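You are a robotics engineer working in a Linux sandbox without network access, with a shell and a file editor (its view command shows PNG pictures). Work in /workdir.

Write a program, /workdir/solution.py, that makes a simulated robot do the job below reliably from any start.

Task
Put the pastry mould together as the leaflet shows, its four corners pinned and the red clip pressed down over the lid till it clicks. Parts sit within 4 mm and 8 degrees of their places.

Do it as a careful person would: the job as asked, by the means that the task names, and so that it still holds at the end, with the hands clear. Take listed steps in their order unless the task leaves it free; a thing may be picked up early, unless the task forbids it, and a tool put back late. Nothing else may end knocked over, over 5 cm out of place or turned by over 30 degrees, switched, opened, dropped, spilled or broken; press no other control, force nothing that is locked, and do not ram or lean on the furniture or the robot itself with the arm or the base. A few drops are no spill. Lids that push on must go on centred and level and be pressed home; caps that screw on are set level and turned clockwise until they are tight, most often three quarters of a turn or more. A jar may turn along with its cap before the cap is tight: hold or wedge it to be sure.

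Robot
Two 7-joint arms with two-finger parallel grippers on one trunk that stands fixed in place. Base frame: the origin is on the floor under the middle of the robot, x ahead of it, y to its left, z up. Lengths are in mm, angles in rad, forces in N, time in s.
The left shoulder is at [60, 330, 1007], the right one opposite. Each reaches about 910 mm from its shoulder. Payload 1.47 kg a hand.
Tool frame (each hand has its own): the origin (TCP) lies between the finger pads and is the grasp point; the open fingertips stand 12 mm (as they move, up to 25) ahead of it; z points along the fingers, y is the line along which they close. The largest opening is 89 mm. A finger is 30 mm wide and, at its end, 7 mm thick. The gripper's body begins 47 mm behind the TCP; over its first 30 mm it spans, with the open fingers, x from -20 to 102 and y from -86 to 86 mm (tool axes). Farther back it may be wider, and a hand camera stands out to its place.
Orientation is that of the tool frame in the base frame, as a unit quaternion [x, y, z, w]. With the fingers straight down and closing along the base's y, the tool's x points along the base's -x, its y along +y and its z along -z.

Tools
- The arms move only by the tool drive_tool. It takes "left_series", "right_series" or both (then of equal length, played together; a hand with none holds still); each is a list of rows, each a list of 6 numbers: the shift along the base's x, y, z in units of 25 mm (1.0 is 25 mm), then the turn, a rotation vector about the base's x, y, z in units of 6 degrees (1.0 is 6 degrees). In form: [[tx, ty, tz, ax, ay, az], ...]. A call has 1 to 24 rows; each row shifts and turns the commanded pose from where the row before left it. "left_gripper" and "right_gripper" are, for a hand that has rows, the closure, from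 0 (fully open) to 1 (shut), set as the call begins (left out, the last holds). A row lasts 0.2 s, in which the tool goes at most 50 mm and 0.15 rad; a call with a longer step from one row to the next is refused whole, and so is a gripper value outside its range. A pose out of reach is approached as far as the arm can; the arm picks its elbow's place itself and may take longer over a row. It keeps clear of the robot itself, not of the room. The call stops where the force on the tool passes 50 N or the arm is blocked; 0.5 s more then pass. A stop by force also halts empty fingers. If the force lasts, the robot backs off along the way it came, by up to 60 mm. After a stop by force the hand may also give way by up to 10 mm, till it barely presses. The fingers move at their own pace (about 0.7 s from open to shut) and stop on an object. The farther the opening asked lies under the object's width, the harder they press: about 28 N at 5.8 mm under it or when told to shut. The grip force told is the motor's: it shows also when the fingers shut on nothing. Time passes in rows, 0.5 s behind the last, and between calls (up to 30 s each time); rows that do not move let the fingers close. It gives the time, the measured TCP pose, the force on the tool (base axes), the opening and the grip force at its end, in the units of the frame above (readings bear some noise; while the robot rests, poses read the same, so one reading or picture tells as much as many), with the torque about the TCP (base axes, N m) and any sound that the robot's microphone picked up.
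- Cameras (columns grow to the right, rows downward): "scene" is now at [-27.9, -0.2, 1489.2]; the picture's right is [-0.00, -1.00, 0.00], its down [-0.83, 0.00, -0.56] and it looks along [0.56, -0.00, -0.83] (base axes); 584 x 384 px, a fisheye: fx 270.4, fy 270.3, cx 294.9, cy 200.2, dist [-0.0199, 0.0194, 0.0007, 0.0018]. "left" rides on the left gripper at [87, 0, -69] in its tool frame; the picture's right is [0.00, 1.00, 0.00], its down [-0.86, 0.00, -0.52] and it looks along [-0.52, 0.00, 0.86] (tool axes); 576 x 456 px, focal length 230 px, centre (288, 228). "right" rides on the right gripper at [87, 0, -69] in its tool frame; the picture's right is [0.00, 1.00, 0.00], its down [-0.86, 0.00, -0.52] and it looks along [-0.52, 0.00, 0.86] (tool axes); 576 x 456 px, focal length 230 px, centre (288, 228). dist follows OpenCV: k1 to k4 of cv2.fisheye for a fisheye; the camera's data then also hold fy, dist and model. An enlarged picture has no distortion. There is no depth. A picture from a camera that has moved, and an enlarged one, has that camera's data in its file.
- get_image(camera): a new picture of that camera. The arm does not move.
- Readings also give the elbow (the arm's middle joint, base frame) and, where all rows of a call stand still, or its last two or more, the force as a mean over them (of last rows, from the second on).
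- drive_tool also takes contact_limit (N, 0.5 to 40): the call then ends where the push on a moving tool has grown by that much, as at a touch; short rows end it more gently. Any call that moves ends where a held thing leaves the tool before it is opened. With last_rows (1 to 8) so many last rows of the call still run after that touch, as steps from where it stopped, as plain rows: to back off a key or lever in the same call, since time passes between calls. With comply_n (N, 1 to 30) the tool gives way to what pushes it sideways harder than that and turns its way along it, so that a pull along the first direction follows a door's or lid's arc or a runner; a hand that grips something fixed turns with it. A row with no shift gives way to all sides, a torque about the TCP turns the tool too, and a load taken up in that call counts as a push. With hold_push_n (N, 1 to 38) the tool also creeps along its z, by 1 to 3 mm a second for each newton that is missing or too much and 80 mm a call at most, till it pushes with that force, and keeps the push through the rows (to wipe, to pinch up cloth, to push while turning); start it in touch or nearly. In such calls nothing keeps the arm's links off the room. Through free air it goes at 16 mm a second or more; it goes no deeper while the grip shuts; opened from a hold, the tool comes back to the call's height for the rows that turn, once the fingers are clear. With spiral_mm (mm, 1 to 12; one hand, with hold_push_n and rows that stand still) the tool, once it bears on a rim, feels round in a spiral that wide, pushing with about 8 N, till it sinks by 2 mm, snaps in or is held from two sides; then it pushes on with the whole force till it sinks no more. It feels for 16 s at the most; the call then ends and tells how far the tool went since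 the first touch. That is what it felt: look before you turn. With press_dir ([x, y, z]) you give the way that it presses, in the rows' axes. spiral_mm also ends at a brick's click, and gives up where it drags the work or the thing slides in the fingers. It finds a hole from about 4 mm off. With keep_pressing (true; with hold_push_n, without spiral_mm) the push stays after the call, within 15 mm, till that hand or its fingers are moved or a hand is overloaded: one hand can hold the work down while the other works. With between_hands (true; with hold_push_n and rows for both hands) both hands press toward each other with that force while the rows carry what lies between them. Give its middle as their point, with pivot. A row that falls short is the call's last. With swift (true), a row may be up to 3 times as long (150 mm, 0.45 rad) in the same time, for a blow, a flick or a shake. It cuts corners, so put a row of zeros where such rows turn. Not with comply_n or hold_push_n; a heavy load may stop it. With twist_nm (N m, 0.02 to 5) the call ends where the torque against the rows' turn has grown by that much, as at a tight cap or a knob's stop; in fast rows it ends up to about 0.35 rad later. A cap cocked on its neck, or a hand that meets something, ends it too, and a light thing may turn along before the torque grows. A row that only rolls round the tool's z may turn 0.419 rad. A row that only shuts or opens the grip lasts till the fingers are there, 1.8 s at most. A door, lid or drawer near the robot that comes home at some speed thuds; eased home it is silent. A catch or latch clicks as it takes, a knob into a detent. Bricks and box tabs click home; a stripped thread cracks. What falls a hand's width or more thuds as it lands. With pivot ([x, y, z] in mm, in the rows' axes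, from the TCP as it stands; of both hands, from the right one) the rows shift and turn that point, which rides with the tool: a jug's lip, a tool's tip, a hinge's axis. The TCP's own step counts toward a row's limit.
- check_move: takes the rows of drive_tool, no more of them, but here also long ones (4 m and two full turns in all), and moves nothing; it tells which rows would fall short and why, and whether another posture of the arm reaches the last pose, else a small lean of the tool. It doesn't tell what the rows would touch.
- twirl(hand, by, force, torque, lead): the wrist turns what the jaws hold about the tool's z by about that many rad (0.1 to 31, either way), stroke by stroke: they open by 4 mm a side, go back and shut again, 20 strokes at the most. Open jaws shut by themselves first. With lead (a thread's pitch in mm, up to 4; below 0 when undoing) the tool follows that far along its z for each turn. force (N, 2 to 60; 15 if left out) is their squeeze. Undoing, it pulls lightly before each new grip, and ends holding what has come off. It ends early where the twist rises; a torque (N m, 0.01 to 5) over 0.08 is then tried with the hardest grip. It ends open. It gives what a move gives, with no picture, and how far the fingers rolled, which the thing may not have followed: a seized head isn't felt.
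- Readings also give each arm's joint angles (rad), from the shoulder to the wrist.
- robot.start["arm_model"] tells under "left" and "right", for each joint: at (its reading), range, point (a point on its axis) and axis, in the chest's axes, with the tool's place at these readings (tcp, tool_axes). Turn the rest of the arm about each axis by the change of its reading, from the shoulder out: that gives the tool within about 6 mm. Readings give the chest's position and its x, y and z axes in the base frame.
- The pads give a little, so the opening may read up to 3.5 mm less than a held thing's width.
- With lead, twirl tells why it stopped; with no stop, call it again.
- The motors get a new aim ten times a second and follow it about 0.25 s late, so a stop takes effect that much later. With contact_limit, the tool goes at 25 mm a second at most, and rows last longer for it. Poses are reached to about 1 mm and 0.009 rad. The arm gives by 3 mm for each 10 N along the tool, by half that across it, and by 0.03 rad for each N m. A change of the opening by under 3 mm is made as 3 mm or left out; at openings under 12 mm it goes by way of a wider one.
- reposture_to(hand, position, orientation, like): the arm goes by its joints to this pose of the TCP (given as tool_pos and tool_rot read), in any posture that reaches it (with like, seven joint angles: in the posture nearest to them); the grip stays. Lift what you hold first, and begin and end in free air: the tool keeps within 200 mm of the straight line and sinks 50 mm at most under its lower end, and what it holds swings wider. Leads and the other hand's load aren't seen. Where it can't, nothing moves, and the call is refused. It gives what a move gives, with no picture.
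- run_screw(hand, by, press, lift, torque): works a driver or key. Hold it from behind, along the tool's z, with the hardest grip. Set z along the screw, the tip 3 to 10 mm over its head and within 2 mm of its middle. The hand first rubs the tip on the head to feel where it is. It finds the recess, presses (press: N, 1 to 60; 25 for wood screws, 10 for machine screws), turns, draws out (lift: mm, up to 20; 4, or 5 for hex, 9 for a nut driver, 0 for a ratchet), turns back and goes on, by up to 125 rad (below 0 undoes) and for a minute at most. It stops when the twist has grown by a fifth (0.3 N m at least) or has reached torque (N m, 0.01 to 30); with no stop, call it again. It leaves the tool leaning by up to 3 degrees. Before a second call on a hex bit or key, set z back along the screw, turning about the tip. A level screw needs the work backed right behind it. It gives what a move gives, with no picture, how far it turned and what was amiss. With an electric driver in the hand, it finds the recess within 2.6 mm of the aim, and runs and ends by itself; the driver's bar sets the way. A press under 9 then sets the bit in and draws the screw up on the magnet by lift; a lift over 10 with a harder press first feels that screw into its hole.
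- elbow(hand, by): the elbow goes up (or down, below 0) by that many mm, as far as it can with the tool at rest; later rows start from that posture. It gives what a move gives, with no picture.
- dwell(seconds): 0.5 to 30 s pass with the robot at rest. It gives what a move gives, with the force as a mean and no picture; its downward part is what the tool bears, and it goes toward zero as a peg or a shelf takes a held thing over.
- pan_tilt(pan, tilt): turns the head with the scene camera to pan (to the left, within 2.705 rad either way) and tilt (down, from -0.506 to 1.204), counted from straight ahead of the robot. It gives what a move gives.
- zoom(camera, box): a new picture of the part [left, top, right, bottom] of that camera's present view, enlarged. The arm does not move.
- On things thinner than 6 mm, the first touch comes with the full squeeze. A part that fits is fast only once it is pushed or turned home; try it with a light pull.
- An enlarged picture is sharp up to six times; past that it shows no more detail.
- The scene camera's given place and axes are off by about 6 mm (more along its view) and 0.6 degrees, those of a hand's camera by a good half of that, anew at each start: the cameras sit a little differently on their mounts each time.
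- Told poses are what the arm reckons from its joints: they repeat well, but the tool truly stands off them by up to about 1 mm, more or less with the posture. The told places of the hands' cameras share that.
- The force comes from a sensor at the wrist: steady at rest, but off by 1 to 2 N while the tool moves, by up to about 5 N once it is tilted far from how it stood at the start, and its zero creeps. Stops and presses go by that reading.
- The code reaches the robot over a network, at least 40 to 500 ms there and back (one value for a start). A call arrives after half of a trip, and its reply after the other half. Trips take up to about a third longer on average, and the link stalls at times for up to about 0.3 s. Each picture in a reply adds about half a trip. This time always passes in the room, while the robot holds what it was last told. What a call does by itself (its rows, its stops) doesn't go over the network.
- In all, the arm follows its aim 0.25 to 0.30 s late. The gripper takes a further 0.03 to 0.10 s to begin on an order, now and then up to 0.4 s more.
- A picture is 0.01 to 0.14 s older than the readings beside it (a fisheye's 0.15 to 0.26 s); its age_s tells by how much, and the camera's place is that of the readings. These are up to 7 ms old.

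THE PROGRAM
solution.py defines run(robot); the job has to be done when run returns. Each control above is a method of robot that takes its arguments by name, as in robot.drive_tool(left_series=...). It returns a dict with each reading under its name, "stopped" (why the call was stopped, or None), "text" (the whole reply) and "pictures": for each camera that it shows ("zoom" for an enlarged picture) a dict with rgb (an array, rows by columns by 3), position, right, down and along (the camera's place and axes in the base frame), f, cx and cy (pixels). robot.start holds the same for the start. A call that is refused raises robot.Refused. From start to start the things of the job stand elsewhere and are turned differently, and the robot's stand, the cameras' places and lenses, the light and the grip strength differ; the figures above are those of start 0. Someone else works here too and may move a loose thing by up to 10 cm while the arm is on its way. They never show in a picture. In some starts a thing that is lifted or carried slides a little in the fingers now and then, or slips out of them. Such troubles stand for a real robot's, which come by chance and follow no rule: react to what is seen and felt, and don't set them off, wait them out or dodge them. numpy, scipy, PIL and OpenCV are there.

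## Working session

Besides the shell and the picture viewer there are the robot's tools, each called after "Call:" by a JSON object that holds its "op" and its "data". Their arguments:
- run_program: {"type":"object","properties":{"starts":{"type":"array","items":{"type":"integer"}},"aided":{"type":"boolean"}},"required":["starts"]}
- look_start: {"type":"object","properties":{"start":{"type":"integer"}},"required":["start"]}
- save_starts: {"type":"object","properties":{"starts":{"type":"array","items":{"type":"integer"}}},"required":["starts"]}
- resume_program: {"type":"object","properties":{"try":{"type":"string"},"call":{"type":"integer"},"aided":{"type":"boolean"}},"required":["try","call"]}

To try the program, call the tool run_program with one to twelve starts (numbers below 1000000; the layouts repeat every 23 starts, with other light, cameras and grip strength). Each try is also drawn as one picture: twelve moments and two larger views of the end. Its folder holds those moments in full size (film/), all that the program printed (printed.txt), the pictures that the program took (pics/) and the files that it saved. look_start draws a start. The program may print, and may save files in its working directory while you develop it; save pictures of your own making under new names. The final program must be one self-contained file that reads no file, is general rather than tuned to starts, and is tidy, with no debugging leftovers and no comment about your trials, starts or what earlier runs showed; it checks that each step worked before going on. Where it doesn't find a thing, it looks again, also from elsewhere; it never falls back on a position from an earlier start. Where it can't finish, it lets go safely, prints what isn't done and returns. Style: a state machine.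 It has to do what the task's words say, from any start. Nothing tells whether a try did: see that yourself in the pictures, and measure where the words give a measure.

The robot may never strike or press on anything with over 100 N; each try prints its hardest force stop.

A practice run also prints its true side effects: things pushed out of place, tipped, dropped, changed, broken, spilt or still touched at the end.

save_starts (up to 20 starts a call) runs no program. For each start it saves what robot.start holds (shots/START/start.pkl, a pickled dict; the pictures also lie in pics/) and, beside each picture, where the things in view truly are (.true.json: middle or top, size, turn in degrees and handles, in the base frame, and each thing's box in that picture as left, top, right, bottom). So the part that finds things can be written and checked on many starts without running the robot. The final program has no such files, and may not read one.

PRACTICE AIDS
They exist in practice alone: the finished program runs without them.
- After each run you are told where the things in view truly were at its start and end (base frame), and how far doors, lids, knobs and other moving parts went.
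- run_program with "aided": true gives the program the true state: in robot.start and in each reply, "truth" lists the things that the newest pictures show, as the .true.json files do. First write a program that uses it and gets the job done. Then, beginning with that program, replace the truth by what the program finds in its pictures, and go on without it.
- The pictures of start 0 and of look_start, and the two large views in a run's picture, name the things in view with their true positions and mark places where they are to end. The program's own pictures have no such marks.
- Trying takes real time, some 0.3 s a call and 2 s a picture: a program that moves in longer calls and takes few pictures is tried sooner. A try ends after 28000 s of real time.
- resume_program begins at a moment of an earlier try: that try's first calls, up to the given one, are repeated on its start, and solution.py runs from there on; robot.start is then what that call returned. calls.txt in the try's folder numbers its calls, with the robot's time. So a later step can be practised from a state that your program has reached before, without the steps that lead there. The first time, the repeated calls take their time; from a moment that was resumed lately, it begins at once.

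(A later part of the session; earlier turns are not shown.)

```bash
cd /workdir; cat dev/src/30_fit.py; cat dev/fm.py; cat dev/dv.py; cat dev/st.py; cat dev/hook.py
```

```text
# ---------------------------------------------------------------- pictures and fitting

SLOPE_UNIT = np.float32(1 / 20000)


def step_pose(d):
    return pose(d[:3], spin(d[3:]))


def pose_of(picture):
    axes = np.column_stack([picture["right"], picture["down"], picture["along"]])
    return pose(picture["position"], Rotation.from_matrix(axes).as_matrix())


def ramp(value, none, full):
    return np.clip((value - none) / (full - none), 0, 1)


def excess(value, over):
    return np.maximum(0, value - over)


class Mount:
    """How a camera truly sits, against where it is said to sit."""

    def __init__(self, spread_mm, spread_degrees):
        self.error = np.zeros(6)
        self.spread = np.repeat([spread_mm, spread_degrees * DEG], 3)
        self.wood = None

    def balance(self, views, table):
        """Take the worktop's colour in these pictures as this camera's reference."""
        grid = np.stack(np.meshgrid(np.arange(350, 850, 10), np.arange(-450, 650, 10), table), -1)
        tones = []
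        for view in views:
            pixels = view.project(grid.reshape(-1, 3))[0]
            tones.append(view.sample(view.tone(), pixels[None])[0][view.inside(pixels)])
        tones = np.concatenate(tones)
        warm = tones[(tones[:, 1] > 0.03) & (tones[:, 2] < -0.12)]
        self.wood = np.median(warm[warm[:, 0] > np.percentile(warm[:, 0], 80) - 0.5], 0)


class View:
    """A picture without distortion, with the hands as they stood when it was taken."""

    def __init__(self, picture, mount, hands):
        self.rgb, self.mount, self.hands = picture["rgb"], mount, hands
        self.f, self.middle = picture["f"], np.array([picture["cx"], picture["cy"]])
        self.told = pose_of(picture)
        self.error = np.zeros(6)
        self.cover = bulk_of(hands)
        light = np.log(self.rgb.astype(np.float32) + 25)
        light = cv2.GaussianBlur(light, (0, 0), 0.9)
        self.slopes = [cv2.Sobel(light, cv2.CV_32F, *d, scale=1 / 8 / SLOPE_UNIT).astype(np.int16)
                       for d in ((1, 0), (0, 1))]

    @property
    def T(self):
        return self.told @ step_pose(self.mount.error + self.error)

    def tone(self):
        """Brightness, redness and blueness on a logarithmic scale."""
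        light = np.log(cv2.GaussianBlur(self.rgb, (0, 0), 1).astype(np.float32) + 10)
        return light @ np.float32([[1 / 3, 1, 0], [1 / 3, -1, -1], [1 / 3, 0, 1]])

    def grain(self):
        """For each pixel, the squared slope as a vector at twice the slope's angle."""
        gx, gy = (slope * SLOPE_UNIT for slope in self.slopes)
        return np.dstack([(gx * gx - gy * gy).sum(2), 2 * (gx * gy).sum(2)])

    def colours(self):
        """How well each pixel goes with each of COLOURS, from 0 to 255."""
        bright, red, blue = np.moveaxis(self.tone() - self.mount.wood, 2, 0)
        grey = ramp(blue, 0.04, 0.14) * ramp(red, -0.4, -0.3) * ramp(red, 0.25, 0.12)
        maps = [ramp(np.abs(red), 0.2, 0.12) * ramp(np.abs(blue), 0.22, 0.14) * ramp(bright, -0.9, -0.6),
                ramp(red, -0.22, -0.33), ramp(red, 0.3, 0.5), ramp(blue, -0.12, -0.3),
                grey * ramp(bright, -0.25, -0.65), grey * ramp(bright, -0.9, -0.6),
                grey * ramp(bright, -0.8, -0.45)]
        return (255 * np.array(maps)).astype(np.uint8)

    def project(self, points):
        q = apply(inv(self.T), points)
        return self.middle + self.f * q[..., :2] / np.maximum(q[..., 2:], 1), q

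    def inside(self, pixels, border=3):
        return ((pixels > border) & (pixels < np.array(self.rgb.shape[1::-1]) - 1 - border)).all(-1)

    def sample(self, image, pixels):
        return cv2.remap(image, pixels.astype(np.float32), None, cv2.INTER_LINEAR,
                         borderMode=cv2.BORDER_REPLICATE)

    def shows(self, thing):
        pixel, q = self.project(thing.centre)
        return q[2] > 10 and self.inside(pixel, -self.f * thing.shape.radius / q[2])

    def visible(self, thing, others):
        """The thing's edges in its own frame, less those that are out of sight."""
        eye = self.T[:3, 3]
        edges = thing.shape.outline(apply(inv(thing.T), eye))
        edges = edges.only(self.inside(self.project(apply(thing.T, edges.points))[0]))
        world = apply(thing.T, edges.points)
        return edges.only(~(self.cover.hides(world, eye, 0.8) | others.hides(world, eye)))

    def match(self, T, edges, reach):
        """Look across each edge point, as far as reach (mm), for the picture's own edge."""
        world = apply(T, edges.points)
        pixels, q = self.project(world)
        along, outward = (self.project(world + 0.1 * way @ T[:3, :3].T)[0] - pixels
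                          for way in (edges.tangents, edges.outward))
        scale = self.f / np.maximum(q[:, 2], 20)
        weight = edges.weight * np.minimum(1, np.linalg.norm(along, axis=1) * 10 / scale)
        along = unit(along)
        normal = along[:, ::-1] * (-1, 1)
        normal *= np.where((normal * outward).sum(1, keepdims=True) < 0, -1, 1)
        span = max(2.0, reach * np.median(scale))
        stride = max(0.5, span / 24)
        offsets = np.arange(-math.ceil(span / stride), math.ceil(span / stride) + 1) * stride
        probes = pixels[:, None] + offsets[:, None] * normal[:, None]
        gx, gy = (self.sample(slope, probes) * SLOPE_UNIT for slope in self.slopes)
        across = np.linalg.norm(gx * normal[:, :1, None] + gy * normal[:, 1:, None], axis=2)
        beside = np.linalg.norm(gx * along[:, :1, None] + gy * along[:, 1:, None], axis=2)
        edge = across[:, 1:-1]
        peak = (edge >= across[:, :-2]) & (edge > across[:, 2:]) & (edge > 1.7 * beside[:, 1:-1])
        firm = peak * edge ** 2 / (edge ** 2 + 0.035 ** 2)
        for colour in set(edges.inner) - {-1}:
            rows = edges.inner == colour
            inner, outer = (self.sample(self.colours[colour], probes[rows, 1:-1] + k * normal[rows, None])
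                            for k in (-2.5, 3))
            firm[rows] *= 0.15 + 0.85 * ramp(inner.astype(int) - outer, 0, 100)
        best = (firm * edge ** 0.3 * np.exp(-1.5 * (offsets[1:-1] / span) ** 2)).argmax(1)
        rows = np.arange(len(best))
        before, at, after = (across[rows, best + k] for k in range(3))
        shift = 0.5 * (before - after) / np.minimum(before - 2 * at + after, -1e-6)
        offset = offsets[best + 1] + stride * np.clip(shift, -0.5, 0.5)
        slope = np.column_stack([normal, -(normal * q[:, :2]).sum(1) / q[:, 2]]) * scale[:, None]
        return dict(offset=offset, firm=firm[rows, best], weight=weight, span=span, scale=scale,
                    slope=slope, q=q, world=world)


def cover_for(thing, others):
    """The other things that stand near enough to hide a part of this one."""
    return bulk_of([other for other in others if other is not thing
                    and np.linalg.norm(other.centre - thing.centre)
                    < other.shape.radius + thing.shape.radius + 60])


LOOSE = np.repeat([20.0, 20 * DEG], 3)
WOBBLE = np.repeat([0.5, 0.08 * DEG], 3)


def fit(views, things, reaches, spreads=None, others=(), calibrate=False, wobble=False):
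    """Move the things till their edges lie on those of the pictures.

    spreads gives for each thing how far it may be off (base axes, about its centre; a 6x6
    root of the covariance, six deviations, or None for a thing that stays). With calibrate
    the cameras' mounts are fitted too, with wobble each picture's own small error.
    """
    spreads = [LOOSE] * len(things) if spreads is None else spreads
    free = [(thing, s) for thing, s in zip(things, spreads) if s is not None]
    free += [(mount, mount.spread) for mount in {view.mount for view in views} if calibrate]
    free += [(view, WOBBLE) for view in views if wobble]
    slot = {id(item): slice(6 * k, 6 * k + 6) for k, (item, _) in enumerate(free)}
    prior, moved = np.zeros((6 * len(free),) * 2), np.zeros(6 * len(free))
    for item, s in free:
        root = np.linalg.inv(np.diag(s) if np.ndim(s) == 1 else s)
        prior[slot[id(item)], slot[id(item)]] = root.T @ root
        moved[slot[id(item)]] = getattr(item, "error", 0)
    pairs = []
    for count, reach in enumerate(reaches):
        if count % 3 == 0:
            pairs = []
            for thing in things:
                cover = cover_for(thing, (*things, *others))
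                pairs += [(thing, view, view.visible(thing, cover)) for view in views
                          if view.shows(thing)]
            pairs = [pair for pair in pairs if len(pair[2].points) > 5]
        if not pairs:
            return
        blocks = []
        for thing, view, edges in pairs:
            m = view.match(thing.T, edges, reach)
            J = np.zeros((len(m["q"]), len(moved)))
            push = m["slope"] @ view.T[:3, :3].T
            if id(thing) in slot:
                J[:, slot[id(thing)]] = np.hstack([push, np.cross(m["world"] - thing.centre, push)])
            for item in (view, view.mount):
                if id(item) in slot:
                    J[:, slot[id(item)]] = -np.hstack([m["slope"], np.cross(m["q"], m["slope"])])
            noise = np.hypot(0.7, 0.3 * m["scale"]) * 2.5
            blocks.append((J, m["offset"], m["weight"] * m["firm"] / noise ** 2,
                           np.full(len(J), max(0.8, m["span"] / 3))))
        J, offset, weight, width = (np.concatenate(column) for column in zip(*blocks))
        d = np.zeros(len(moved))
        for widen in (2.5, 1.5, 1, 1):
            w = weight / (1 + ((offset - J @ d) / (width * widen)) ** 2) ** 2
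            d = np.linalg.solve((J.T * w) @ J + prior, (J.T * w) @ offset - prior @ moved)
        moved += d
        for item, _ in free:
            part = d[slot[id(item)]]
            if isinstance(item, Thing):
                item.T = pose(item.centre) @ step_pose(part) @ pose(-item.centre) @ item.T
            else:
                item.error = item.error + part


def grid(pivot, axis, degrees, xs=(0,), ys=(0,), zs=(0,)):
    """Moves in the base frame: turns about the pivot's axis and shifts along its axes."""
    turns = np.array([turn(axis, a) for a in degrees])
    moves = np.repeat(turns[:, None], len(xs) * len(ys) * len(zs), 1)
    moves[..., :3, 3] = list(itertools.product(xs, ys, zs))
    return pivot @ moves.reshape(-1, 4, 4) @ inv(pivot)


def scan(views, thing, moves, others, count=3):
    """Of the poses that the moves lead to, a few distinct ones whose edges the pictures show best."""
    cover, score = cover_for(thing, others), np.zeros(len(moves))
    for view in (view for view in views if view.shows(thing)):
        edges = view.visible(thing, cover)
        if len(edges.points) > 5:
            edges = edges.only(np.linspace(0, len(edges.points) - 1, 120).astype(int))
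            ends = [apply(thing.T, edges.points + k * edges.tangents) for k in (0, 0.1)]
            for first in range(0, len(moves), 2000):
                some = moves[first:first + 2000]
                here, there = (view.project(end @ some[:, :3, :3].transpose(0, 2, 1) + some[:, None, :3, 3])[0]
                               for end in ends)
                u, v = np.moveaxis(unit(there - here), 2, 0)
                a, b = np.moveaxis(view.sample(view.grain, here), 2, 0)
                along = (a * (v * v - u * u) - b * 2 * u * v) / (np.hypot(a, b) + 0.04 ** 2)
                score[first:first + 2000] += ramp(along, 0.3, 1) @ edges.weight
    corners = apply(thing.T, thing.shape.centre + thing.shape.half * [[1, 1, 1], [-1, -1, -1], [1, -1, -1]])
    corners = corners @ moves[:, :3, :3].transpose(0, 2, 1) + moves[:, None, :3, 3]
    found = []
    for _ in range(count):
        best = score.argmax()
        found.append(moves[best] @ thing.T)
        score[np.linalg.norm(corners - corners[best], axis=2).max(1) < 2.5] = -1
    return found


def agreement(views, thing, others=(), slack=0.8):
    """The share of the thing's visible edges that the pictures show, and how much is visible."""
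    cover = cover_for(thing, others)
    found = total = 0.0
    for view in (view for view in views if view.shows(thing)):
        edges = view.visible(thing, cover)
        if len(edges.points) > 5:
            m = view.match(thing.T, edges, 2 * slack)
            near = np.exp(-0.5 * (m["offset"] / np.maximum(0.8, slack * m["scale"])) ** 2)
            found += (m["weight"] * m["firm"] * near).sum()
            total += m["weight"].sum()
    return found / (total + 5), total


def colouring(views, thing, others=()):
    """The mean share, over the thing's colours, of its visible faces that look as they should."""
    cover = cover_for(thing, others)
    found, total = np.zeros((2, len(COLOURS)))
    for view in (view for view in views if view.shows(thing)):
        eye = view.T[:3, 3]
        points, paint = thing.shape.patches(apply(inv(thing.T), eye), thing.T[2, :3])
        world = apply(thing.T, points)
        pixels = view.project(world)[0]
        keep = view.inside(pixels) & ~view.cover.hides(world, eye, 0.8) & ~cover.hides(world, eye)
        columns, rows = np.rint(pixels[keep]).astype(int).T
        np.add.at(found, paint[keep], view.colours[paint[keep], rows, columns] / 255)
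        np.add.at(total, paint[keep], 1)
    weight = np.minimum(total, 10)
    return (weight @ (found / np.maximum(total, 1)) + 0.5) / (weight.sum() + 1)


# false shifts of the sole on recorded views: fm.py i/k
exec(open('/workdir/dev/dv.py').read()); exec(open('/workdir/dev/rv.py').read()); cv2.setNumThreads(1)
i,k=map(int,sys.argv[1].split('/')); rnd=np.random.default_rng(0); out=[]
for d in (sorted(glob.glob('/workdir/runs/020_*'))+sorted(glob.glob('/workdir/runs/023_start[34][78]'))+sorted(glob.glob('/workdir/runs/024_*')))[i::k]:
    r=Run(d); n0=next((int(l.split()[2][1:]) for l in open(d+'/log.txt') if l.startswith('== calibrate')),9999)
    fs=[f for f in r.fits if f[1]>n0+25 and f[0] in('gauge','release','watch')]
    for f in [f for f in fs if f[0]=='watch'][::2]+[f for f in fs if f[0]!='watch'][::4]:
        views,things=r.at(f[1],f[0])
        for v in views: v.mount.error=v.fitted
        sole=next(t for t in things if t.shape is SOLE)
        if tilt_of(sole.T)>.5: continue
        sh=np.arange(-15,16,1.5); t0=time.time(); m0=merit(views,sole,things); res=[]
        for g in scan(views,sole,grid(sole.T,Z,np.arange(-6,6.1),sh,sh),things,2):
            w,ft=best_fit(views,SOLE,[g],[t for t in things if t is not sole],FLAT)[0]
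            if np.dot(apart(ft.T,sole.T),(1,2))>3.5: res.append((w-m0,w,np.dot(apart(ft.T,sole.T),(1,2))))
        if res and max(res)[0]>.03 and max(res)[1]>.3: print(d[-14:],f[:2],len(views),'m0 %.2f gain %.2f worth %.2f off %.1f'%(m0,*max(res)),flush=True)
        out.append(time.time()-t0)
print(len(out),np.mean(out))
import sys,time,pickle,importlib.util,glob
src=''.join(open(p).read() for p in sorted(glob.glob('/workdir/dev/src/*.py')))
import os; open('/tmp/sol_dev%d.tmp'%os.getpid(),'w').write(src); os.replace('/tmp/sol_dev%d.tmp'%os.getpid(),'/tmp/sol_dev.py'); sys.path.insert(0,'/tmp'); sys.dont_write_bytecode=True
from sol_dev import *
def yaw_of(T): return math.atan2(T[1,0],T[0,0])/DEG
np.set_printoptions(precision=2,suppress=True,linewidth=170)
STARTS=[0,1,2,4,5,6,7,8,9,12,13,17,19]
SH={'mould sole':SOLE,'long mould wall':LONG,'short mould wall':SHORT,'corner pin':PIN,'mould lid':LID,'pastry chimney':CHIMNEY,'lid clip':CLIP,'mould wall board':WALL_BOARD,'mould lid board':LID_BOARD}
def load(s):
    data,truth=pickle.load(open(f'/workdir/data/{s}.pkl','rb'))
    mounts={'scene':Mount(5,0.5),'left':Mount(2.5,0.3),'right':Mount(2.5,0.3)}
    views=[]
    for p in data:
        p['rgb']=cv2.imdecode(p['rgb'],1)
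        if p['tag']=='wide': continue
        v=View(p,mounts[p['cam']],[Thing(hand_shape(round(p['gap'])),p['tool'])] if 'tool' in p else [])
        v.tag=p['tag']; v.cam=p['cam']; v.of=p.get('of'); views.append(v)
    for m in mounts.values(): m.balance([v for v in views if v.mount is m and v.tag in('scene','survey')],740)
    return views,truth,mounts
def from_truth(t):
    sh=SH[t['name']]; T=pose(t['centre'])@turn(Z,t['yaw'])@pose(-sh.centre)
    return Thing(sh,T)
def overlay(view,things,gamma=1,others=True):
    im=(255*(view.rgb[...,::-1]/255.)**gamma).astype('u1').copy()
    for th in things:
        rest=[t for t in things if t is not th]
        pts=view.visible(th,bulk_of(rest if others else [])).points
        for u,v in view.project(apply(th.T,pts))[0]: cv2.circle(im,(int(u*8),int(v*8)),7,(255,0,255),-1,cv2.LINE_AA,3)
    return im
def sheet(ims,cols,sc,out='/tmp/m.png'):
    ims=[cv2.resize(i,None,fx=sc,fy=sc,interpolation=cv2.INTER_AREA) for i in ims]
    H=max(i.shape[0] for i in ims); W=max(i.shape[1] for i in ims); M=np.zeros((-(-len(ims)//cols)*H,cols*W,3),'u1')
    for k,i in enumerate(ims): M[k//cols*H:k//cols*H+i.shape[0],k%cols*W:k%cols*W+i.shape[1]]=i
    cv2.imwrite(out,M)
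# exec me: loads the sources and gives load(run, file) -> job with a stub robot
import sys,os,glob,pickle
os.makedirs('/tmp/st',exist_ok=True); os.chdir('/tmp/st')
src=''.join(open(p).read() for p in sorted(glob.glob('/workdir/dev/src/*.py')))+open('/workdir/dev/hook.py').read()
open('sol.py','w').write(src); exec(compile(src,'sol.py','exec')); _SAVE=[]
class Stub:
    class Refused(Exception): pass
def load(run,name):
    r=Stub(); job=_load('/workdir/runs/%s/st/%s.pkl'%(run,name),r); _S.job=job; return job
# ---- dev only: logging
import time as _t, pickle as _pk
def yaw_of(T): return math.atan2(T[1,0],T[0,0])/DEG
np.set_printoptions(precision=1,suppress=True,linewidth=200)
_LOG=open('log.txt','w'); _VIEWS=[]
def _log(*a): print(*a,file=_LOG,flush=True)
class _S: n=0; job=None; truth={}; sounds=[]; stock={}
_TN={'mould sole':SOLE,'long mould wall':LONG,'short mould wall':SHORT,'corner pin':PIN,'mould lid':LID,'pastry chimney':CHIMNEY,'lid clip':CLIP}
_call=Rig.call
def call(self,control,**a):
    _S.n+=1
    try: r=_call(self,control,**a)
    except Refusal:
        _S.n-=1; _log('     REFUSED',control,*((np.round(self.readings[a['hand']+'_joint angles'],2).tolist(),np.round(a['like'],2).tolist()) if 'like' in a else ())); raise
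    if control=='zoom' and r.get('truth'): _S.truth[_S.n]=r['truth']
    snd=['| '+l for l in r['text'].split('\n') if 'heard' in l.lower() or 'sound' in l.lower()]
    if control in('drive_tool','reposture_to') :
        h=a.get('hand') or ('left' if 'left_series' in a else 'right')
        _log('     #%d %.0fs %s %s n%s %s'%(_S.n,r['clock'],control[:5],h[0],len(a.get(h+'_series',[])),{k:v for k,v in a.items() if k in('contact_limit','hold_push_n')} or ''),r[h+'_tool_pos'],'F',r[h+'_ft_force'],'gap',r[h+'_finger_gap'],('TOUCH' if 'as was asked' in r['stopped'] else 'STOP '+r['stopped'][:150]) if r['stopped'] else '',*snd)
    elif snd: _log('     #%d'%_S.n,*snd)
    return r
Rig.call=call
_zoom=Rig.zoom
def zoom(self,camera,mount,*a):
    v=_zoom(self,camera,mount,*a); v.n=_S.n; v.cam=camera; return v
Rig.zoom=zoom
def _desc(th): return '%s %s yaw %.1f tilt %.1f'%(th.shape.name,th.centre,yaw_of(th.T),tilt_of(th.T))
def _dump(tag,views,things):
    _VIEWS.append((tag,_S.n,[(v.n,v.cam,v.T,v.told,v.mount.wood,[(next(k for k,s in (('fore',FOREARM),('upper',UPPER_ARM),(None,h.shape)) if s is h.shape) or round(2*abs(h.shape.solids[0].T[1,3])-6.5),h.T) for h in v.hands]) for v in views],[(t.shape.name,t.T.copy()) for t in things if hasattr(t.shape,'name')]))
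    _pk.dump(_VIEWS,open('fits.pkl','wb'))
def _wrap(name):
    f=getattr(Job,name)
    def g(self,*a,**k):
        _S.job=self; t=_t.process_time()
        if name in _SAVE: _save(self,name)
        if name in('release','press'): _log('  height',self.part.shape.name,self.place.misfit(self.part,self.sole)[0])
        _log('== %s #%d'%(name,_S.n),self.part.shape.name if self.part else '')
        try: r=f(self,*a,**k)
        except Trouble as e: _log('!! TROUBLE',e); raise
        except Impasse: _log('!! IMPASSE'); raise
        except Exception: import traceback; _log('!! BUG',traceback.format_exc()); raise
        if name in('choose','prepare') and r==self.approach:
            p=self.pick; _log('  plan',_desc(self.part),p.arm.side,'w',p.grip.width,'gap',p.gap,'skew',p.grip.skew,'feel',p.grip.feel,'lean %.0f cost %.1f'%(lean_of(p.tool(self.part)),p.cost),'aside',self.is_aside,'%.1fs'%(_t.process_time()-t))
        if name in('calibrate','survey'): _log('  table %.1f'%self.rig.table,*[np.r_[m.error[:3],m.error[3:]/DEG*10] for m in(self.rig.head,self.rig.left.mount,self.rig.right.mount)],_desc(self.sole) if self.all_of(SOLE) else '')
        if name=='finish':
            for p in self.places:
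                if p.part: _log('  final',p.shape.name,*p.misfit(p.part,self.sole))
        return r
    setattr(Job,name,g)
for _n in 'survey seek calibrate prepare choose approach grasp carry hand_over set_down insert press release recover finish give_up put_away'.split():
    if hasattr(Job,_n): _wrap(_n)
_bf=best_fit
def best_fit(views,shape,guesses,others,spread=None):
    r=_bf(views,shape,guesses,others,spread); _S.bf=[round(m,2) for m,_ in r[:3]]; return r
_confirm=Job.confirm
def confirm(self,thing,views):
    b=thing.T; r=_confirm(self,thing,views); _log('  confirm',_desc(thing),'moved %.1f %.1f'%apart(b,thing.T),*_S.bf,r); _dump('confirm',views,self.rig.things); return r
Job.confirm=confirm
_gone=Job.is_gone
def is_gone(self,thing,views,*a):
    _S.bf=None; r=_gone(self,thing,views,*a)
    if _S.bf and _S.bf[0]<0.33: _log('  gone?',_desc(thing),*_S.bf,r)
    return r
Job.is_gone=is_gone
_gauge=Job.gauge
def gauge(self,arm,views,mould=False):
    b=arm.hold
    try: r=_gauge(self,arm,views,mould)
    finally: _dump('gauge',views,self.rig.things)
    d=arm.hold@inv(b); c=apply(b,arm.held.shape.centre)
    _log('  gauge #%d'%_S.n,'d',apply(d,c)-c,rotvec(d[:3,:3])/DEG,'m %.2f'%merit(views,arm.held,self.rig.things),'sole %.2f'%merit(views,self.sole,self.rig.things) if mould else '',*(self.place.misfit(arm.held,self.sole)[:1] if mould else ()),'wob',*[np.r_[v.error[:3],v.error[3:]/DEG*10] for v in views if mould])
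    return r
Job.gauge=gauge
_rum=Job.rummage
def rummage(self,views,point):
    if len(views)<9: return
    old=list(self.rig.things); _rum(self,views,point)
    for th in self.rig.things:
        if th not in old: _log('  ** rummaged',_desc(th),'%.2f'%merit(views,th,self.rig.things))
Job.rummage=rummage
_stock=Job.take_stock
def take_stock(self,views,low,high,*a):
    old=list(self.rig.things); t0=_t.process_time(); _stock(self,views,low,high,*a)
    if len(views)<9: _rum(self,views,(np.r_[low,0]+np.r_[high,1520])/2)
    for th in self.rig.things:
        if th not in old: _log('  found',_desc(th),'%.2f'%merit(views,th,self.rig.things))
    for th in old:
        if th not in self.rig.things: _log('  lost',_desc(th))
    tr={(t['name'],*t['centre']):t for v in views for t in _S.truth.get(v.n,[]) if t['name'] in _TN}
    _S.stock[_S.n]=(list(tr.values()),low,high,[(t.shape.name,t.T.copy()) for t in old if hasattr(t.shape,'name')]); _pk.dump(_S.stock,open('truth.pkl','wb'))
    for t in tr.values():
        if not((np.array(t['centre'][:2])>low)&(np.array(t['centre'][:2])<high)).all(): continue
        c=[th for th in self.rig.things if th.shape is _TN[t['name']]]; th=min(c,key=lambda th:np.linalg.norm(th.centre-t['centre'])) if c else None
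        if not th or np.linalg.norm(th.centre-t['centre'])>6 or abs(tilt_of(th.T)-t['tilt'])>8: _log('  ** WRONG',t['name'],t['centre'],t['yaw'],t['tilt'],'<>',th and _desc(th))
    _log("  stock %.0fs"%(_t.process_time()-t0)); _dump('stock',views,self.rig.things)
Job.take_stock=take_stock
_mv=Job.mould_views
def mould_views(self):
    v=_mv(self); _S.mv=v; return v
Job.mould_views=mould_views
_rel=Job.release
def release(self):
    try: return _rel(self)
    finally: _dump('release',_S.mv,self.rig.things); _log('  misfit',*self.place.misfit(self.part,self.sole),'OK' if self.place.part else 'NOT OK','m %.2f'%merit(_S.mv,self.part,self.rig.things))
Job.release=release

_wm=Job.watch_mould
def watch_mould(self,views,*a):
    b={id(p):p.centre for p in self.seated}; r=_wm(self,views,*a)
    for pl in self.places:
        if pl.part and (pl.part in r or np.linalg.norm(pl.part.centre-b[id(pl.part)])>1.5): _log('  watch',_desc(pl.part),pl.part.centre-b[id(pl.part)],*pl.misfit(pl.part,self.sole),'m %.2f'%merit(views,pl.part,self.rig.things),'AMISS' if pl.part in r else '')
    if not a: _dump('watch',views,self.rig.things)
    return r
Job.watch_mould=watch_mould
_fm=Job.follow_mould
def follow_mould(self,views,g):
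    b=self.sole.T; _fm(self,views,g)
    if apart(b,self.sole.T)[0]>.01: _log('  ** sole followed',_desc(self.sole),'%.1f %.1f'%apart(b,self.sole.T))
Job.follow_mould=follow_mould
import os as _os
_SAVE='choose approach grasp carry insert press release recover finish survey'.split()
_SH={s.name:s for s in (SOLE,LONG,SHORT,PIN,LID,CHIMNEY,CLIP,WALL_BOARD,LID_BOARD,LEAFLET)}; _SH['unseen']=UNSEEN
class _P(_pk.Pickler):
    def persistent_id(s,o):
        if o is _S.job.rig.robot: return 'robot'
        if isinstance(o,type) and globals().get(o.__name__) is o and not o.__module__.startswith(('numpy','scipy')): return 'cls'+o.__name__
        if isinstance(o,Shape): return o.name
        if o is UNSEEN: return 'unseen'
        if isinstance(o,np.ndarray) and o.ndim==3 and o.dtype==np.uint8: return 'img%d,%d'%o.shape[:2]
def _save(job,name):
    _os.makedirs('st',exist_ok=True)
    try:
        with open('st/%d_%s.pkl'%(_S.n,name),'wb') as f: _P(f).dump(job)
    except Exception as e: _log('save failed',repr(e))
def _load(path,robot):
    class U(_pk.Unpickler):
        def persistent_load(s,k):
            if k=='robot': return robot
            if k.startswith('cls'): return globals()[k[3:]]
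            if k.startswith('img'): return np.zeros((*map(int,k[3:].split(',')),3),np.uint8)
            return _SH[k]
        def find_class(s,m,n): return globals()[n] if n in globals() and isinstance(globals()[n],type) and not m.startswith(('numpy','scipy')) else super().find_class(m,n)
    return U(open(path,'rb')).load()
def _resume(robot,path):
    job=_load(path,robot); n,name=_os.path.basename(path)[:-4].split('_',1); _S.n=int(n); _S.job=job
    for k,v in vars(Job.__new__(Job)).items(): job.__dict__.setdefault(k,v)
    job.rig.readings.update({k:v for k,v in robot.start.items() if k!='pictures'})
    return job,name
```

```bash
cd /workdir; cat dev/rv.py; cat dev/src/40_search.py | sed -n 1,200p
```

```text
# exec after dv.py: run viewer
import os,json
NAMES={s.name:s for s in (SOLE,LONG,SHORT,PIN,LID,CHIMNEY,CLIP,WALL_BOARD,LID_BOARD,LEAFLET)}
class Run:
    def __init__(s,d):
        s.d=d if d.startswith('/') else sorted(glob.glob('/workdir/runs/'+d+'*'))[0]
        s.fits=pickle.load(open(s.d+'/fits.pkl','rb'))
        zc=[int(l.split()[0]) for l in open(s.d+'/calls.txt') if l.split()[-1]=='zoom']
        zp=sorted(glob.glob(s.d+'/pics/*_zoom.png'),key=lambda p:int(os.path.basename(p).split('_')[0]))
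        for k in [int(l.split()[0][1:]) for l in open(s.d+'/log.txt') if ' refused ' in l and l.lstrip()[0]=='#']: zc=[c+(c>=k) for c in zc]
        s.pic=dict(zip(zc,zp)); s.mounts={}
    def view(s,rec):
        n,cam,T,told,wood,hands=rec
        p=json.load(open(s.pic[n][:-3]+'json')); p['rgb']=cv2.imread(s.pic[n])[...,::-1].copy()
        m=s.mounts.setdefault(cam,Mount(6,.6) if cam=='scene' else Mount(3.5,.35)); m.wood=wood
        v=View(p,m,[Thing({'fore':FOREARM,'upper':UPPER_ARM}.get(k) or hand_shape(k),H) for k,H in hands])
        d=inv(v.told)@T; m.error=np.r_[d[:3,3],rotvec(d[:3,:3])]; v.n=n; v.cam=cam; v.fitted=m.error.copy(); return v
    def at(s,n,tag=None,k=-1):
        f=[f for f in s.fits if f[1]==n and tag in(None,f[0])][k]
        return [s.view(r) for r in f[2]],[Thing(NAMES[a],T) for a,T in f[3]]
    def show(s,ns,cols=4,sc=.7,gamma=.7,zoom=1,out='/tmp/m.png',tag=None,plain=False):
        ims=[]
        for n in ns:
            vs,ths=s.at(n,tag)
            for v in vs:
                v.mount.error=v.fitted
                im=overlay(v,[] if plain else [t for t in ths if v.shows(t) and t.shape is not LEAFLET],gamma); cv2.putText(im,'%d'%v.n,(3,14),0,.5,(0,255,255),1); ims.append(im)
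        sheet(ims,cols,sc,out)
def crop(v,things,pt,half,size=400,gamma=.8,dots=True):
    c,q=v.project(np.array(pt,float)); h=v.f*half/q[2]; k=size/2/h
    M=np.array([[k,0,size/2-k*c[0]],[0,k,size/2-k*c[1]]])
    im=cv2.warpAffine((255*(v.rgb[...,::-1]/255.)**gamma).astype('u1'),M,(size,size),flags=cv2.INTER_CUBIC)
    for th in things if dots else ():
        pts=v.visible(th,bulk_of([t for t in things if t is not th])).points
        for u,w in v.project(apply(th.T,pts))[0]@M[:,:2].T+M[:,2]: cv2.circle(im,(int(u*8),int(w*8)),8,(255,0,255),-1,cv2.LINE_AA,3)
    cv2.putText(im,str(getattr(v,'n','')),(3,14),0,.5,(0,255,255),1); return im
# ---------------------------------------------------------------- searching the worktop

CELL, LEVEL, BINS, RIM = 2.5, 4.0, 12, 24
BOARDS = (WALL_BOARD, LID_BOARD)
BASES = (SOLE, *BOARDS)


def evidence(view, table):
    """Pictures of how firmly an edge of each level direction, or each colour, shows near a pixel."""
    power = np.hypot(view.grain[..., 0], view.grain[..., 1])
    angle = 0.5 * np.arctan2(view.grain[..., 1], view.grain[..., 0])
    nx, ny = np.cos(angle), np.sin(angle)
    v, u = np.indices(angle.shape, np.float32)
    ridge = np.ones(angle.shape, bool)
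    for side in (-1, 1):
        ridge &= power >= view.sample(power, np.dstack([u + side * nx, v + side * ny]))
    T = view.T
    slant = -(nx * (u - view.middle[0]) + ny * (v - view.middle[1])) / view.f
    normal = np.dstack([nx, ny, slant]) @ T[:3, :3].T
    heading = np.arctan2(normal[..., 0], -normal[..., 1]) / math.pi * BINS
    firm = ridge * power / (power + 0.04 ** 2)
    scale = view.f * max(-T[2, 2], 0.5) / (T[2, 3] - table - 30)
    disc = cv2.getStructuringElement(cv2.MORPH_ELLIPSE, (2 * round(2.2 * scale) + 1,) * 2)
    maps = []
    for b in range(BINS):
        off = np.abs((heading - b + BINS / 2) % BINS - BINS / 2)
        near = cv2.dilate((255 * firm * ramp(off, 1.5, 0.7)).astype(np.uint8), disc)
        clutter = cv2.blur(near, (round(24 * scale),) * 2)
        maps.append(cv2.subtract(near, clutter // 3 * 2))
    maps += [cv2.dilate(colour, disc) for colour in view.colours]
    clear = np.full(angle.shape, 255, np.uint8)
    for hand in view.hands:
        for solid in hand.shape.solids:
            pixels, q = view.project(apply(hand.T, solid.skin(100)))
            if q[:, 2].min() > 5:
                cv2.fillConvexPoly(clear, cv2.convexHull(pixels.astype(np.int32)), 0)
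    clear = cv2.erode(clear, disc)
    maps = np.dstack(maps + [clear]) & clear[..., None]
    return [np.ascontiguousarray(maps[..., k:k + 4]) for k in range(0, maps.shape[2], 4)]


class Relief:
    """What several pictures agree on, over a piece of the worktop, level by level."""

    def __init__(self, views, table, low, high):
        self.views, self.table, self.low = views, table, np.array(low, float)
        self.size = np.ceil((np.array(high) - low) / CELL).astype(int)
        self.maps = [evidence(view, table) for view in views]
        self.levels = {}

    def level(self, k):
        if k not in self.levels:
            nx, ny = self.size + 2 * RIM
            total = np.zeros((5, nx, ny, 4), np.uint16)
            for view, maps in zip(self.views, self.maps):
                into = inv(view.T)
                corner = apply(into, (*(self.low - RIM * CELL), self.table + k * LEVEL))
                lens = np.array([[view.f, 0, view.middle[0]], [0, view.f, view.middle[1]], [0, 0, 1]])
                H = lens @ np.column_stack([into[:3, 1] * CELL, into[:3, 0] * CELL, corner])
                for part, image in zip(total, maps):
                    part += cv2.warpPerspective(image, H, (ny, nx),
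                                                flags=cv2.WARP_INVERSE_MAP | cv2.INTER_NEAREST)
            total = np.moveaxis(total, 3, 1).reshape(20, nx, ny)
            self.levels[k] = (total[:-1] * (255 / (total[-1] + np.float32(90)))).astype(np.uint8)
        return self.levels[k]

    def search(self, shape, rest, count):
        """The likeliest poses of the shape when it rests so, each with a score from 0 to 1."""
        points, headings, paints = features(shape, rest)
        levels = [self.level(k) for k in np.rint(points[:, 2] / LEVEL).astype(int)]
        span = (shape.symmetry or 1) if abs(rest[2, 2]) > 0.99 else 360
        reach = np.hypot(points[:, 0], points[:, 1]).max()
        yaws = np.linspace(0, span, math.ceil(span / min(15, 4.5 / reach / DEG)), False)
        nx, ny = self.size
        best, best_yaw = np.zeros((nx, ny), np.uint16), np.zeros((nx, ny), np.float32)
        for yaw in yaws:
            cells = np.rint(apply(turn(Z, yaw), points)[:, :2] / CELL).astype(int) + RIM
            channels = np.where(paints < 0, np.rint((headings + yaw) / 180 * BINS) % BINS, BINS + paints)
            score = np.zeros((nx, ny), np.uint16)
            for level, channel, (i, j) in zip(levels, channels.astype(int), cells):
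                part = level[channel, max(i, 0):max(i + nx, 0), max(j, 0):max(j + ny, 0)]
                score[max(-i, 0):, max(-j, 0):][:part.shape[0], :part.shape[1]] += part
            best_yaw[score > best] = yaw
            np.maximum(best, score, out=best)
        found, clear = [], round((120 if shape in BASES else min(22, 0.8 * reach)) / CELL)
        for _ in range(count):
            i, j = np.unravel_index(best.argmax(), best.shape)
            place = pose((*(self.low + CELL * np.array([i, j])), self.table))
            found.append((best[i, j] / 255 / len(points), place @ turn(Z, best_yaw[i, j]) @ rest))
            best[max(i - clear, 0):i + clear + 1, max(j - clear, 0):j + clear + 1] = 0
        return found


def features(shape, rest):
    """Level edges and coloured faces of a resting shape that show from above."""
    edges, faces = [], []
    for eye in ((0, 0, 400), (150, 0, 400), (-150, 0, 400), (0, 150, 400), (0, -150, 400)):
        seen = shape.outline(apply(inv(rest), eye))
        points, tangents, weight = seen.points, seen.tangents @ rest[:3, :3].T, seen.weight
        edges.append(np.column_stack([apply(rest, points), np.arctan2(tangents[:, 1], tangents[:, 0]) / DEG,
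                                      -np.ones(len(points)), weight * (np.abs(tangents[:, 2]) < 0.35)]))
        points, paints = shape.patches(apply(inv(rest), eye), rest[2, :3])
        faces.append(np.column_stack([apply(rest, points), np.zeros(len(points)), paints,
                                      1 / np.bincount(paints, minlength=1)[paints]]))
    rows = []
    for part, count in zip(map(np.concatenate, (edges, faces)), (30, 90) if shape is LEAFLET else (90, 30)):
        steps = np.cumsum(part[:, 5])
        rows.append(part[np.searchsorted(steps, (np.arange(count) + 0.5) / count * steps[-1])])
    rows = np.concatenate(rows)
    return rows[:, :3], rows[:, 3], rows[:, 4]


def laid(shape, T, height=0):
    """The shape turned as T is, its middle over the origin and its lowest point at that height."""
    T = pose(rot=T[:3, :3]) @ pose(-shape.centre)
    return shifted(T, Z * (height - apply(T, shape.skin)[:, 2].min()))


def resting(shape, degrees, height=0):
    return laid(shape, turn(Y if shape is CLIP else X, degrees), height)


TIPS = {LONG: (0, 92, -90), SHORT: (0, 93, -86), CHIMNEY: (0, 40, 86, 180), PIN: (0, 90), LID: (0, 157, 180),
        CLIP: (0, 90)}


def rests(shape):
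    """The ways in which the shape may rest on the worktop or on a board."""
    if shape in BOARDS:
        return [np.eye(4)]
    return [resting(shape, tip, height) for tip in TIPS.get(shape, (0,)) for height in (0, BOARD_HEIGHT)]


def leanings(shape):
    """The ways in which the shape may lean on something, or lie on top of the mould."""
    ways = []
    for tip in (0, 7, 14, 22) if shape is SOLE else range(0, 181, 18):
        span = (shape.symmetry or 1) * math.sin(tip * DEG) * (3 if shape is SOLE else 1)
        for roll in np.linspace(0, shape.symmetry, math.ceil(span / 20 + 0.01), False):
            T = turn(X, tip) @ turn(Z, roll)
            ways.append(laid(shape, T, FLOOR))
            if apply(ways[-1], shape.centre)[2] < 35:
                ways += [laid(shape, T, height) for height in (40, 62, 80)]
    return ways


def squared(thing, rest, table):
    """The thing's pose, with the slope and the height that the rest gives it."""
    shape, up, now = thing.shape, rest[2, :3], thing.T[2, :3]
    if not shape.symmetry:
        up = np.array([*(math.hypot(*up[:2]) * unit(now[:2])), up[2]])
    elif shape.symmetry == 180 and up[:2] @ now[:2] < 0:
        up = up * (-1, -1, 1)
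    axis = np.cross(up, now)
    rot = thing.T[:3, :3] @ spin(unit(axis) * math.atan2(np.linalg.norm(axis), up @ now))
    return pose((*thing.centre[:2], table + apply(rest, shape.centre)[2]), rot) @ pose(-shape.centre)


def levelled(T, before):
    """A round thing's pose, rolled so that its y axis is level if it lies, else as it was before."""
    return frame(T[:3, 3], np.cross(Z, T[:3, 2]) if 10 < tilt_of(T) < 170 else before[:3, 1], T[:3, 2])


def twins(shape, T):
    """The pose, and the one that looks much like it."""
    if shape is LID and tilt_of(T) > 10:
        return [T, T @ pose((0, 0, 15.3)) @ turn(X, 180)]
    return [T, T @ turn(Z, 180)] if shape in (LONG, SHORT, LID_BOARD) else [T]


def shaken(thing):
    """Poses round the thing's own, from which a fit may get out of a rut."""
    shape, poses = thing.shape, []
    for T, k, way in itertools.product(twins(shape, thing.T), range(3), (-1, 1)):
        axis, arm = np.eye(3)[k], np.delete(shape.half, k).max()
        poses.append(T @ pose(way * 7 * axis))
        if shape.symmetry or k < 2:
            poses.append(T @ pose(shape.centre) @ turn(axis, way * min(20, 550 / arm)) @ pose(-shape.centre))
    return poses


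SETTLE = (5, 4, 3, 2.5, 2, 1.5)
RESTING = np.array([8, 8, 4, 6 * DEG, 6 * DEG, 8 * DEG])
SQUARE = np.array([4, 4, 0.15, 0.15 * DEG, 0.15 * DEG, 4 * DEG])
FLAT = np.array([15, 15, 0.05, 0.01 * DEG, 0.01 * DEG, 10 * DEG])
PLAIN = 0.47


def merit(views, thing, others=()):
    """How well the pictures bear the thing out, from 0 to 1."""
    share, amount = agreement(views, thing, others)
    return share * (0.35 + 0.65 * colouring(views, thing, others)) * min(1, amount / 40)


def enough(shape):
    """The merit from which a thing is still believed; the bare mould's rim alone looks rather like the lid."""
    return {PIN: 0.24, LID: 0.45}.get(shape, 0.3)


def sure(shape):
```

```bash
cd /workdir; grep -h "sole followed" runs/02[3-7]*/log.txt | wc -l; grep "sole followed" runs/02[3-7]*/log.txt | head -40; awk '/#42[0-9] /,/#47[0-9] /' runs/027_start48/log.txt | cut -c1-220 | head -60
```

```text
2
runs/027_start48/log.txt:  ** sole followed sole [442.5   0.9 745.6] yaw 90.2 tilt 0.0 3.9 0.0
runs/027_start48/log.txt:  ** sole followed sole [439.1   0.6 745.6] yaw 90.1 tilt 0.0 3.5 0.1
     #420 782s drive r n2  [397.3, 95.4, 844.1] F [1.3, 0.3, 0.8] gap 21.8 
     #421 784s drive r n6  [397.6, 92.8, 914.5] F [0.6, -0.1, 0.1] gap 21.8 
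  misfit [-0.3 -0.3  0. ] 0.34972245509670125 OK m 0.76
== choose #423 pin
  plan lid [ 747.9 -295.3  763.5] yaw 90.1 tilt 0.0 right w 10.8 gap 32.8 skew 0 feel False lean 0 cost 0.0 aside False 0.2s
== approach #423 lid
     #424 788s drive r n2  [397.6, 92.7, 914.1] F [0.4, 0.1, 0.3] gap 33.3 
     #425 791s repos r n0  [748.0, -294.6, 869.8] F [1.0, 0.3, 0.0] gap 33.3 
     #426 792s drive r n1  [748.1, -295.7, 857.1] F [1.1, 0.2, 0.4] gap 33.3 
  confirm lid [ 747.6 -294.8  763.1] yaw 89.9 tilt 0.0 moved 0.7 0.2 0.46 0.5551650690443231
== grasp #428 lid
     #429 794s drive r n1  [747.9, -295.2, 832.7] F [0.9, 0.4, 0.1] gap 33.3 
     #430 796s drive r n8 {'contact_limit': 5.0} [747.6, -294.6, 793.4] F [0.6, 0.2, 0.2] gap 33.3 
     #431 798s drive r n4 {'contact_limit': 5.0} [747.8, -294.5, 787.7] F [1.0, -0.4, 0.1] gap 33.3 
     #432 800s drive r n2  [747.7, -294.5, 787.6] F [1.3, -0.2, 0.1] gap 11.8 
     #433 802s drive r n9 {'contact_limit': 8} [747.4, -294.9, 831.8] F [0.6, 0.2, -1.5] gap 11.8 
== carry #433 lid
== insert #433 lid
     #434 806s drive r n16  [439.0, -0.3, 905.5] F [1.1, 0.2, -1.0] gap 11.8 
  ** sole followed sole [442.5   0.9 745.6] yaw 90.2 tilt 0.0 3.9 0.0
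  watch long wall [480.9   1.5 781.6] yaw -89.6 tilt 0.1 [4.8 0.3 0.2] [-0.4  0.8  0.1] 0.16760414537289242 m 0.15 
  watch short wall [442.4 -92.2 781.6] yaw -179.6 tilt 0.1 [ 3.5 -0.3 -0. ] [ 0.5  0.5 -0. ] 0.20929236628837788 m 0.51 
  watch short wall [441.7  93.5 781.5] yaw 0.4 tilt 0.1 [3.8 0.4 0. ] [-0.4 -0.1 -0. ] 0.156693271270417 m 0.41 
  watch pin [480.6 -94.8 796.2] yaw -179.8 tilt 1.9 [ 1.   0.7 -0.1] [ 3.5 -0.9  0.1] 1.1233422418931476 m 0.60 AMISS
  watch pin [483.4  98.3 796.3] yaw 0.2 tilt 1.4 [ 3.7  1.  -0. ] [-0.2  0.6 -0. ] 0.4210772076541323 m 0.17 
  watch pin [395.5 -95.9 796.6] yaw -179.8 tilt 3.0 [-1.5  0.9  0.2] [ 4.9 -0.4 -0. ] 0.10424165692617453 m 0.63 AMISS
  watch pin [394.7  97.8 796.6] yaw 0.2 tilt 3.0 [-1.6  1.3  0.2] [-5.3  0.8 -0. ] 0.10181904603390204 m 0.52 AMISS
  gauge #436 d [-0.6  1.  -0.9] [ 0.1 -0.5 -0.1] m 0.65 sole 0.68 [-0.7  4.6 60. ] wob [ 0.1 -0.   0.1  0.1  0.1 -0. ] [ 0.  -0.   0.   0.   0.   0.1]
     #437 811s drive r n2 {'contact_limit': 4} [444.9, 0.2, 905.6] F [0.0, 0.0, -0.7] gap 11.8 
  watch pin [395.  -96.7 796.6] yaw -179.8 tilt 3.0 [-0.5 -0.8  0.1] [ 5.6  0.9 -0. ] 0.1727201921846169 m 0.60 AMISS
  watch pin [394.4  97.5 796.5] yaw 0.2 tilt 3.0 [-0.2 -0.3 -0. ] [-5.5  0.6 -0.1] 0.1060176376582523 m 0.53 AMISS
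  gauge #439 d [0.4 0.4 0.7] [ 0. -0. -0.] m 0.65 sole 0.67 [-0.9 -1.  59.4] wob [ 0.1  0.   0.3 -0.   0.1 -0.1] [ 0.  -0.1 -0.1 -0.   0.   0.1]
!! TROUBLE the pin has left its place
== recover #439 lid
== put_away #439 lid
     #440 821s drive r n24  [440.6, -158.1, 886.8] F [0.8, 0.1, -1.3] gap 11.8 
     #441 826s drive r n21  [437.6, -300.0, 804.6] F [1.2, 0.5, -0.7] gap 11.8 
     #442 827s drive r n1  [438.4, -300.4, 806.4] F [0.7, 0.4, -1.0] gap 11.8 
     #443 829s drive r n4 {'contact_limit': 3} [438.7, -300.1, 790.1] F [0.9, 0.3, -0.4] gap 11.8 
     #444 832s drive r n17 {'contact_limit': 3} [438.4, -300.1, 778.4] F [1.0, 0.2, -1.0] gap 11.8 TOUCH
     #445 833s drive r n2  [438.4, -300.2, 778.4] F [0.9, 0.2, 0.6] gap 22.6 
     #446 835s drive r n6  [438.2, -300.9, 849.2] F [0.8, 0.8, 0.3] gap 22.6 
== seek #446 lid
     #447 836s drive r n1  [438.4, -300.8, 870.5] F [0.6, 0.3, -0.2] gap 22.6 
     #448 838s repos r n0  [249.3, -640.3, 1050.5] F [0.9, 0.5, 0.2] gap 22.6 
     #451 840s drive r n2  [249.7, -640.2, 1049.9] F [1.3, 0.3, 0.2] gap 88.4 
     #452 844s repos r n0  [439.2, -293.1, 1022.2] F [0.9, 0.3, 0.4] gap 88.4 
     #454 846s repos r n0  [433.3, -299.2, 1022.0] F [0.9, 0.4, 0.3] gap 88.4 
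     #456 849s repos r n0  [438.3, -306.3, 1022.7] F [0.9, 0.7, 0.1] gap 88.4 
  watch long wall [476.4   1.5 781.2] yaw -90.0 tilt 0.4 [-4.3  0.2 -0.4] [-0.4 -3.7 -0.4] 0.49612090640248174 m 0.61 
  watch short wall [438.8 -91.6 781.6] yaw -179.2 tilt 0.4 [-3.8  0.2  0. ] [ 4.2 -0.1  0. ] 0.6858304494868811 m 0.55 
  watch short wall [438.   93.2 781.6] yaw 0.0 tilt 0.0 [-3.8 -0.2  0. ] [-4.2 -0.3  0. ] 0.20316329392828106 m 0.72 
  watch pin [480.3  97.5 796.4] yaw 0.2 tilt 2.6 [-3.1 -0.6  0. ] [0.5 0.2 0. ] 0.7568474971468897 m 0.70 
  watch pin [397.2 -96.2 796.5] yaw -179.8 tilt 0.5 [ 2.2  0.5 -0.1] [0.  0.2 0.1] 0.5879606939123254 m 0.65 
  watch pin [396.4  97.2 796.3] yaw 0.2 tilt 0.9 [ 2.  -0.2 -0.2] [-0.2  0.2 -0. ] 0.4045163862021254 m 0.62 
  confirm lid [ 438.2 -299.3  751.1] yaw 89.9 tilt 0.0 moved 3.4 0.4 0.76 0.7546536785416006
  confirm clip [ 605.3 -379.8  804.8] yaw 90.4 tilt 0.0 moved 1.0 0.2 0.42 0.43114902024353147
  confirm chimney [ 570.1 -259.8  769.6] yaw 0.0 tilt 0.0 moved 0.5 0.0 0.61 0.6059022377145135
  stock 6s
== choose #457 lid
```

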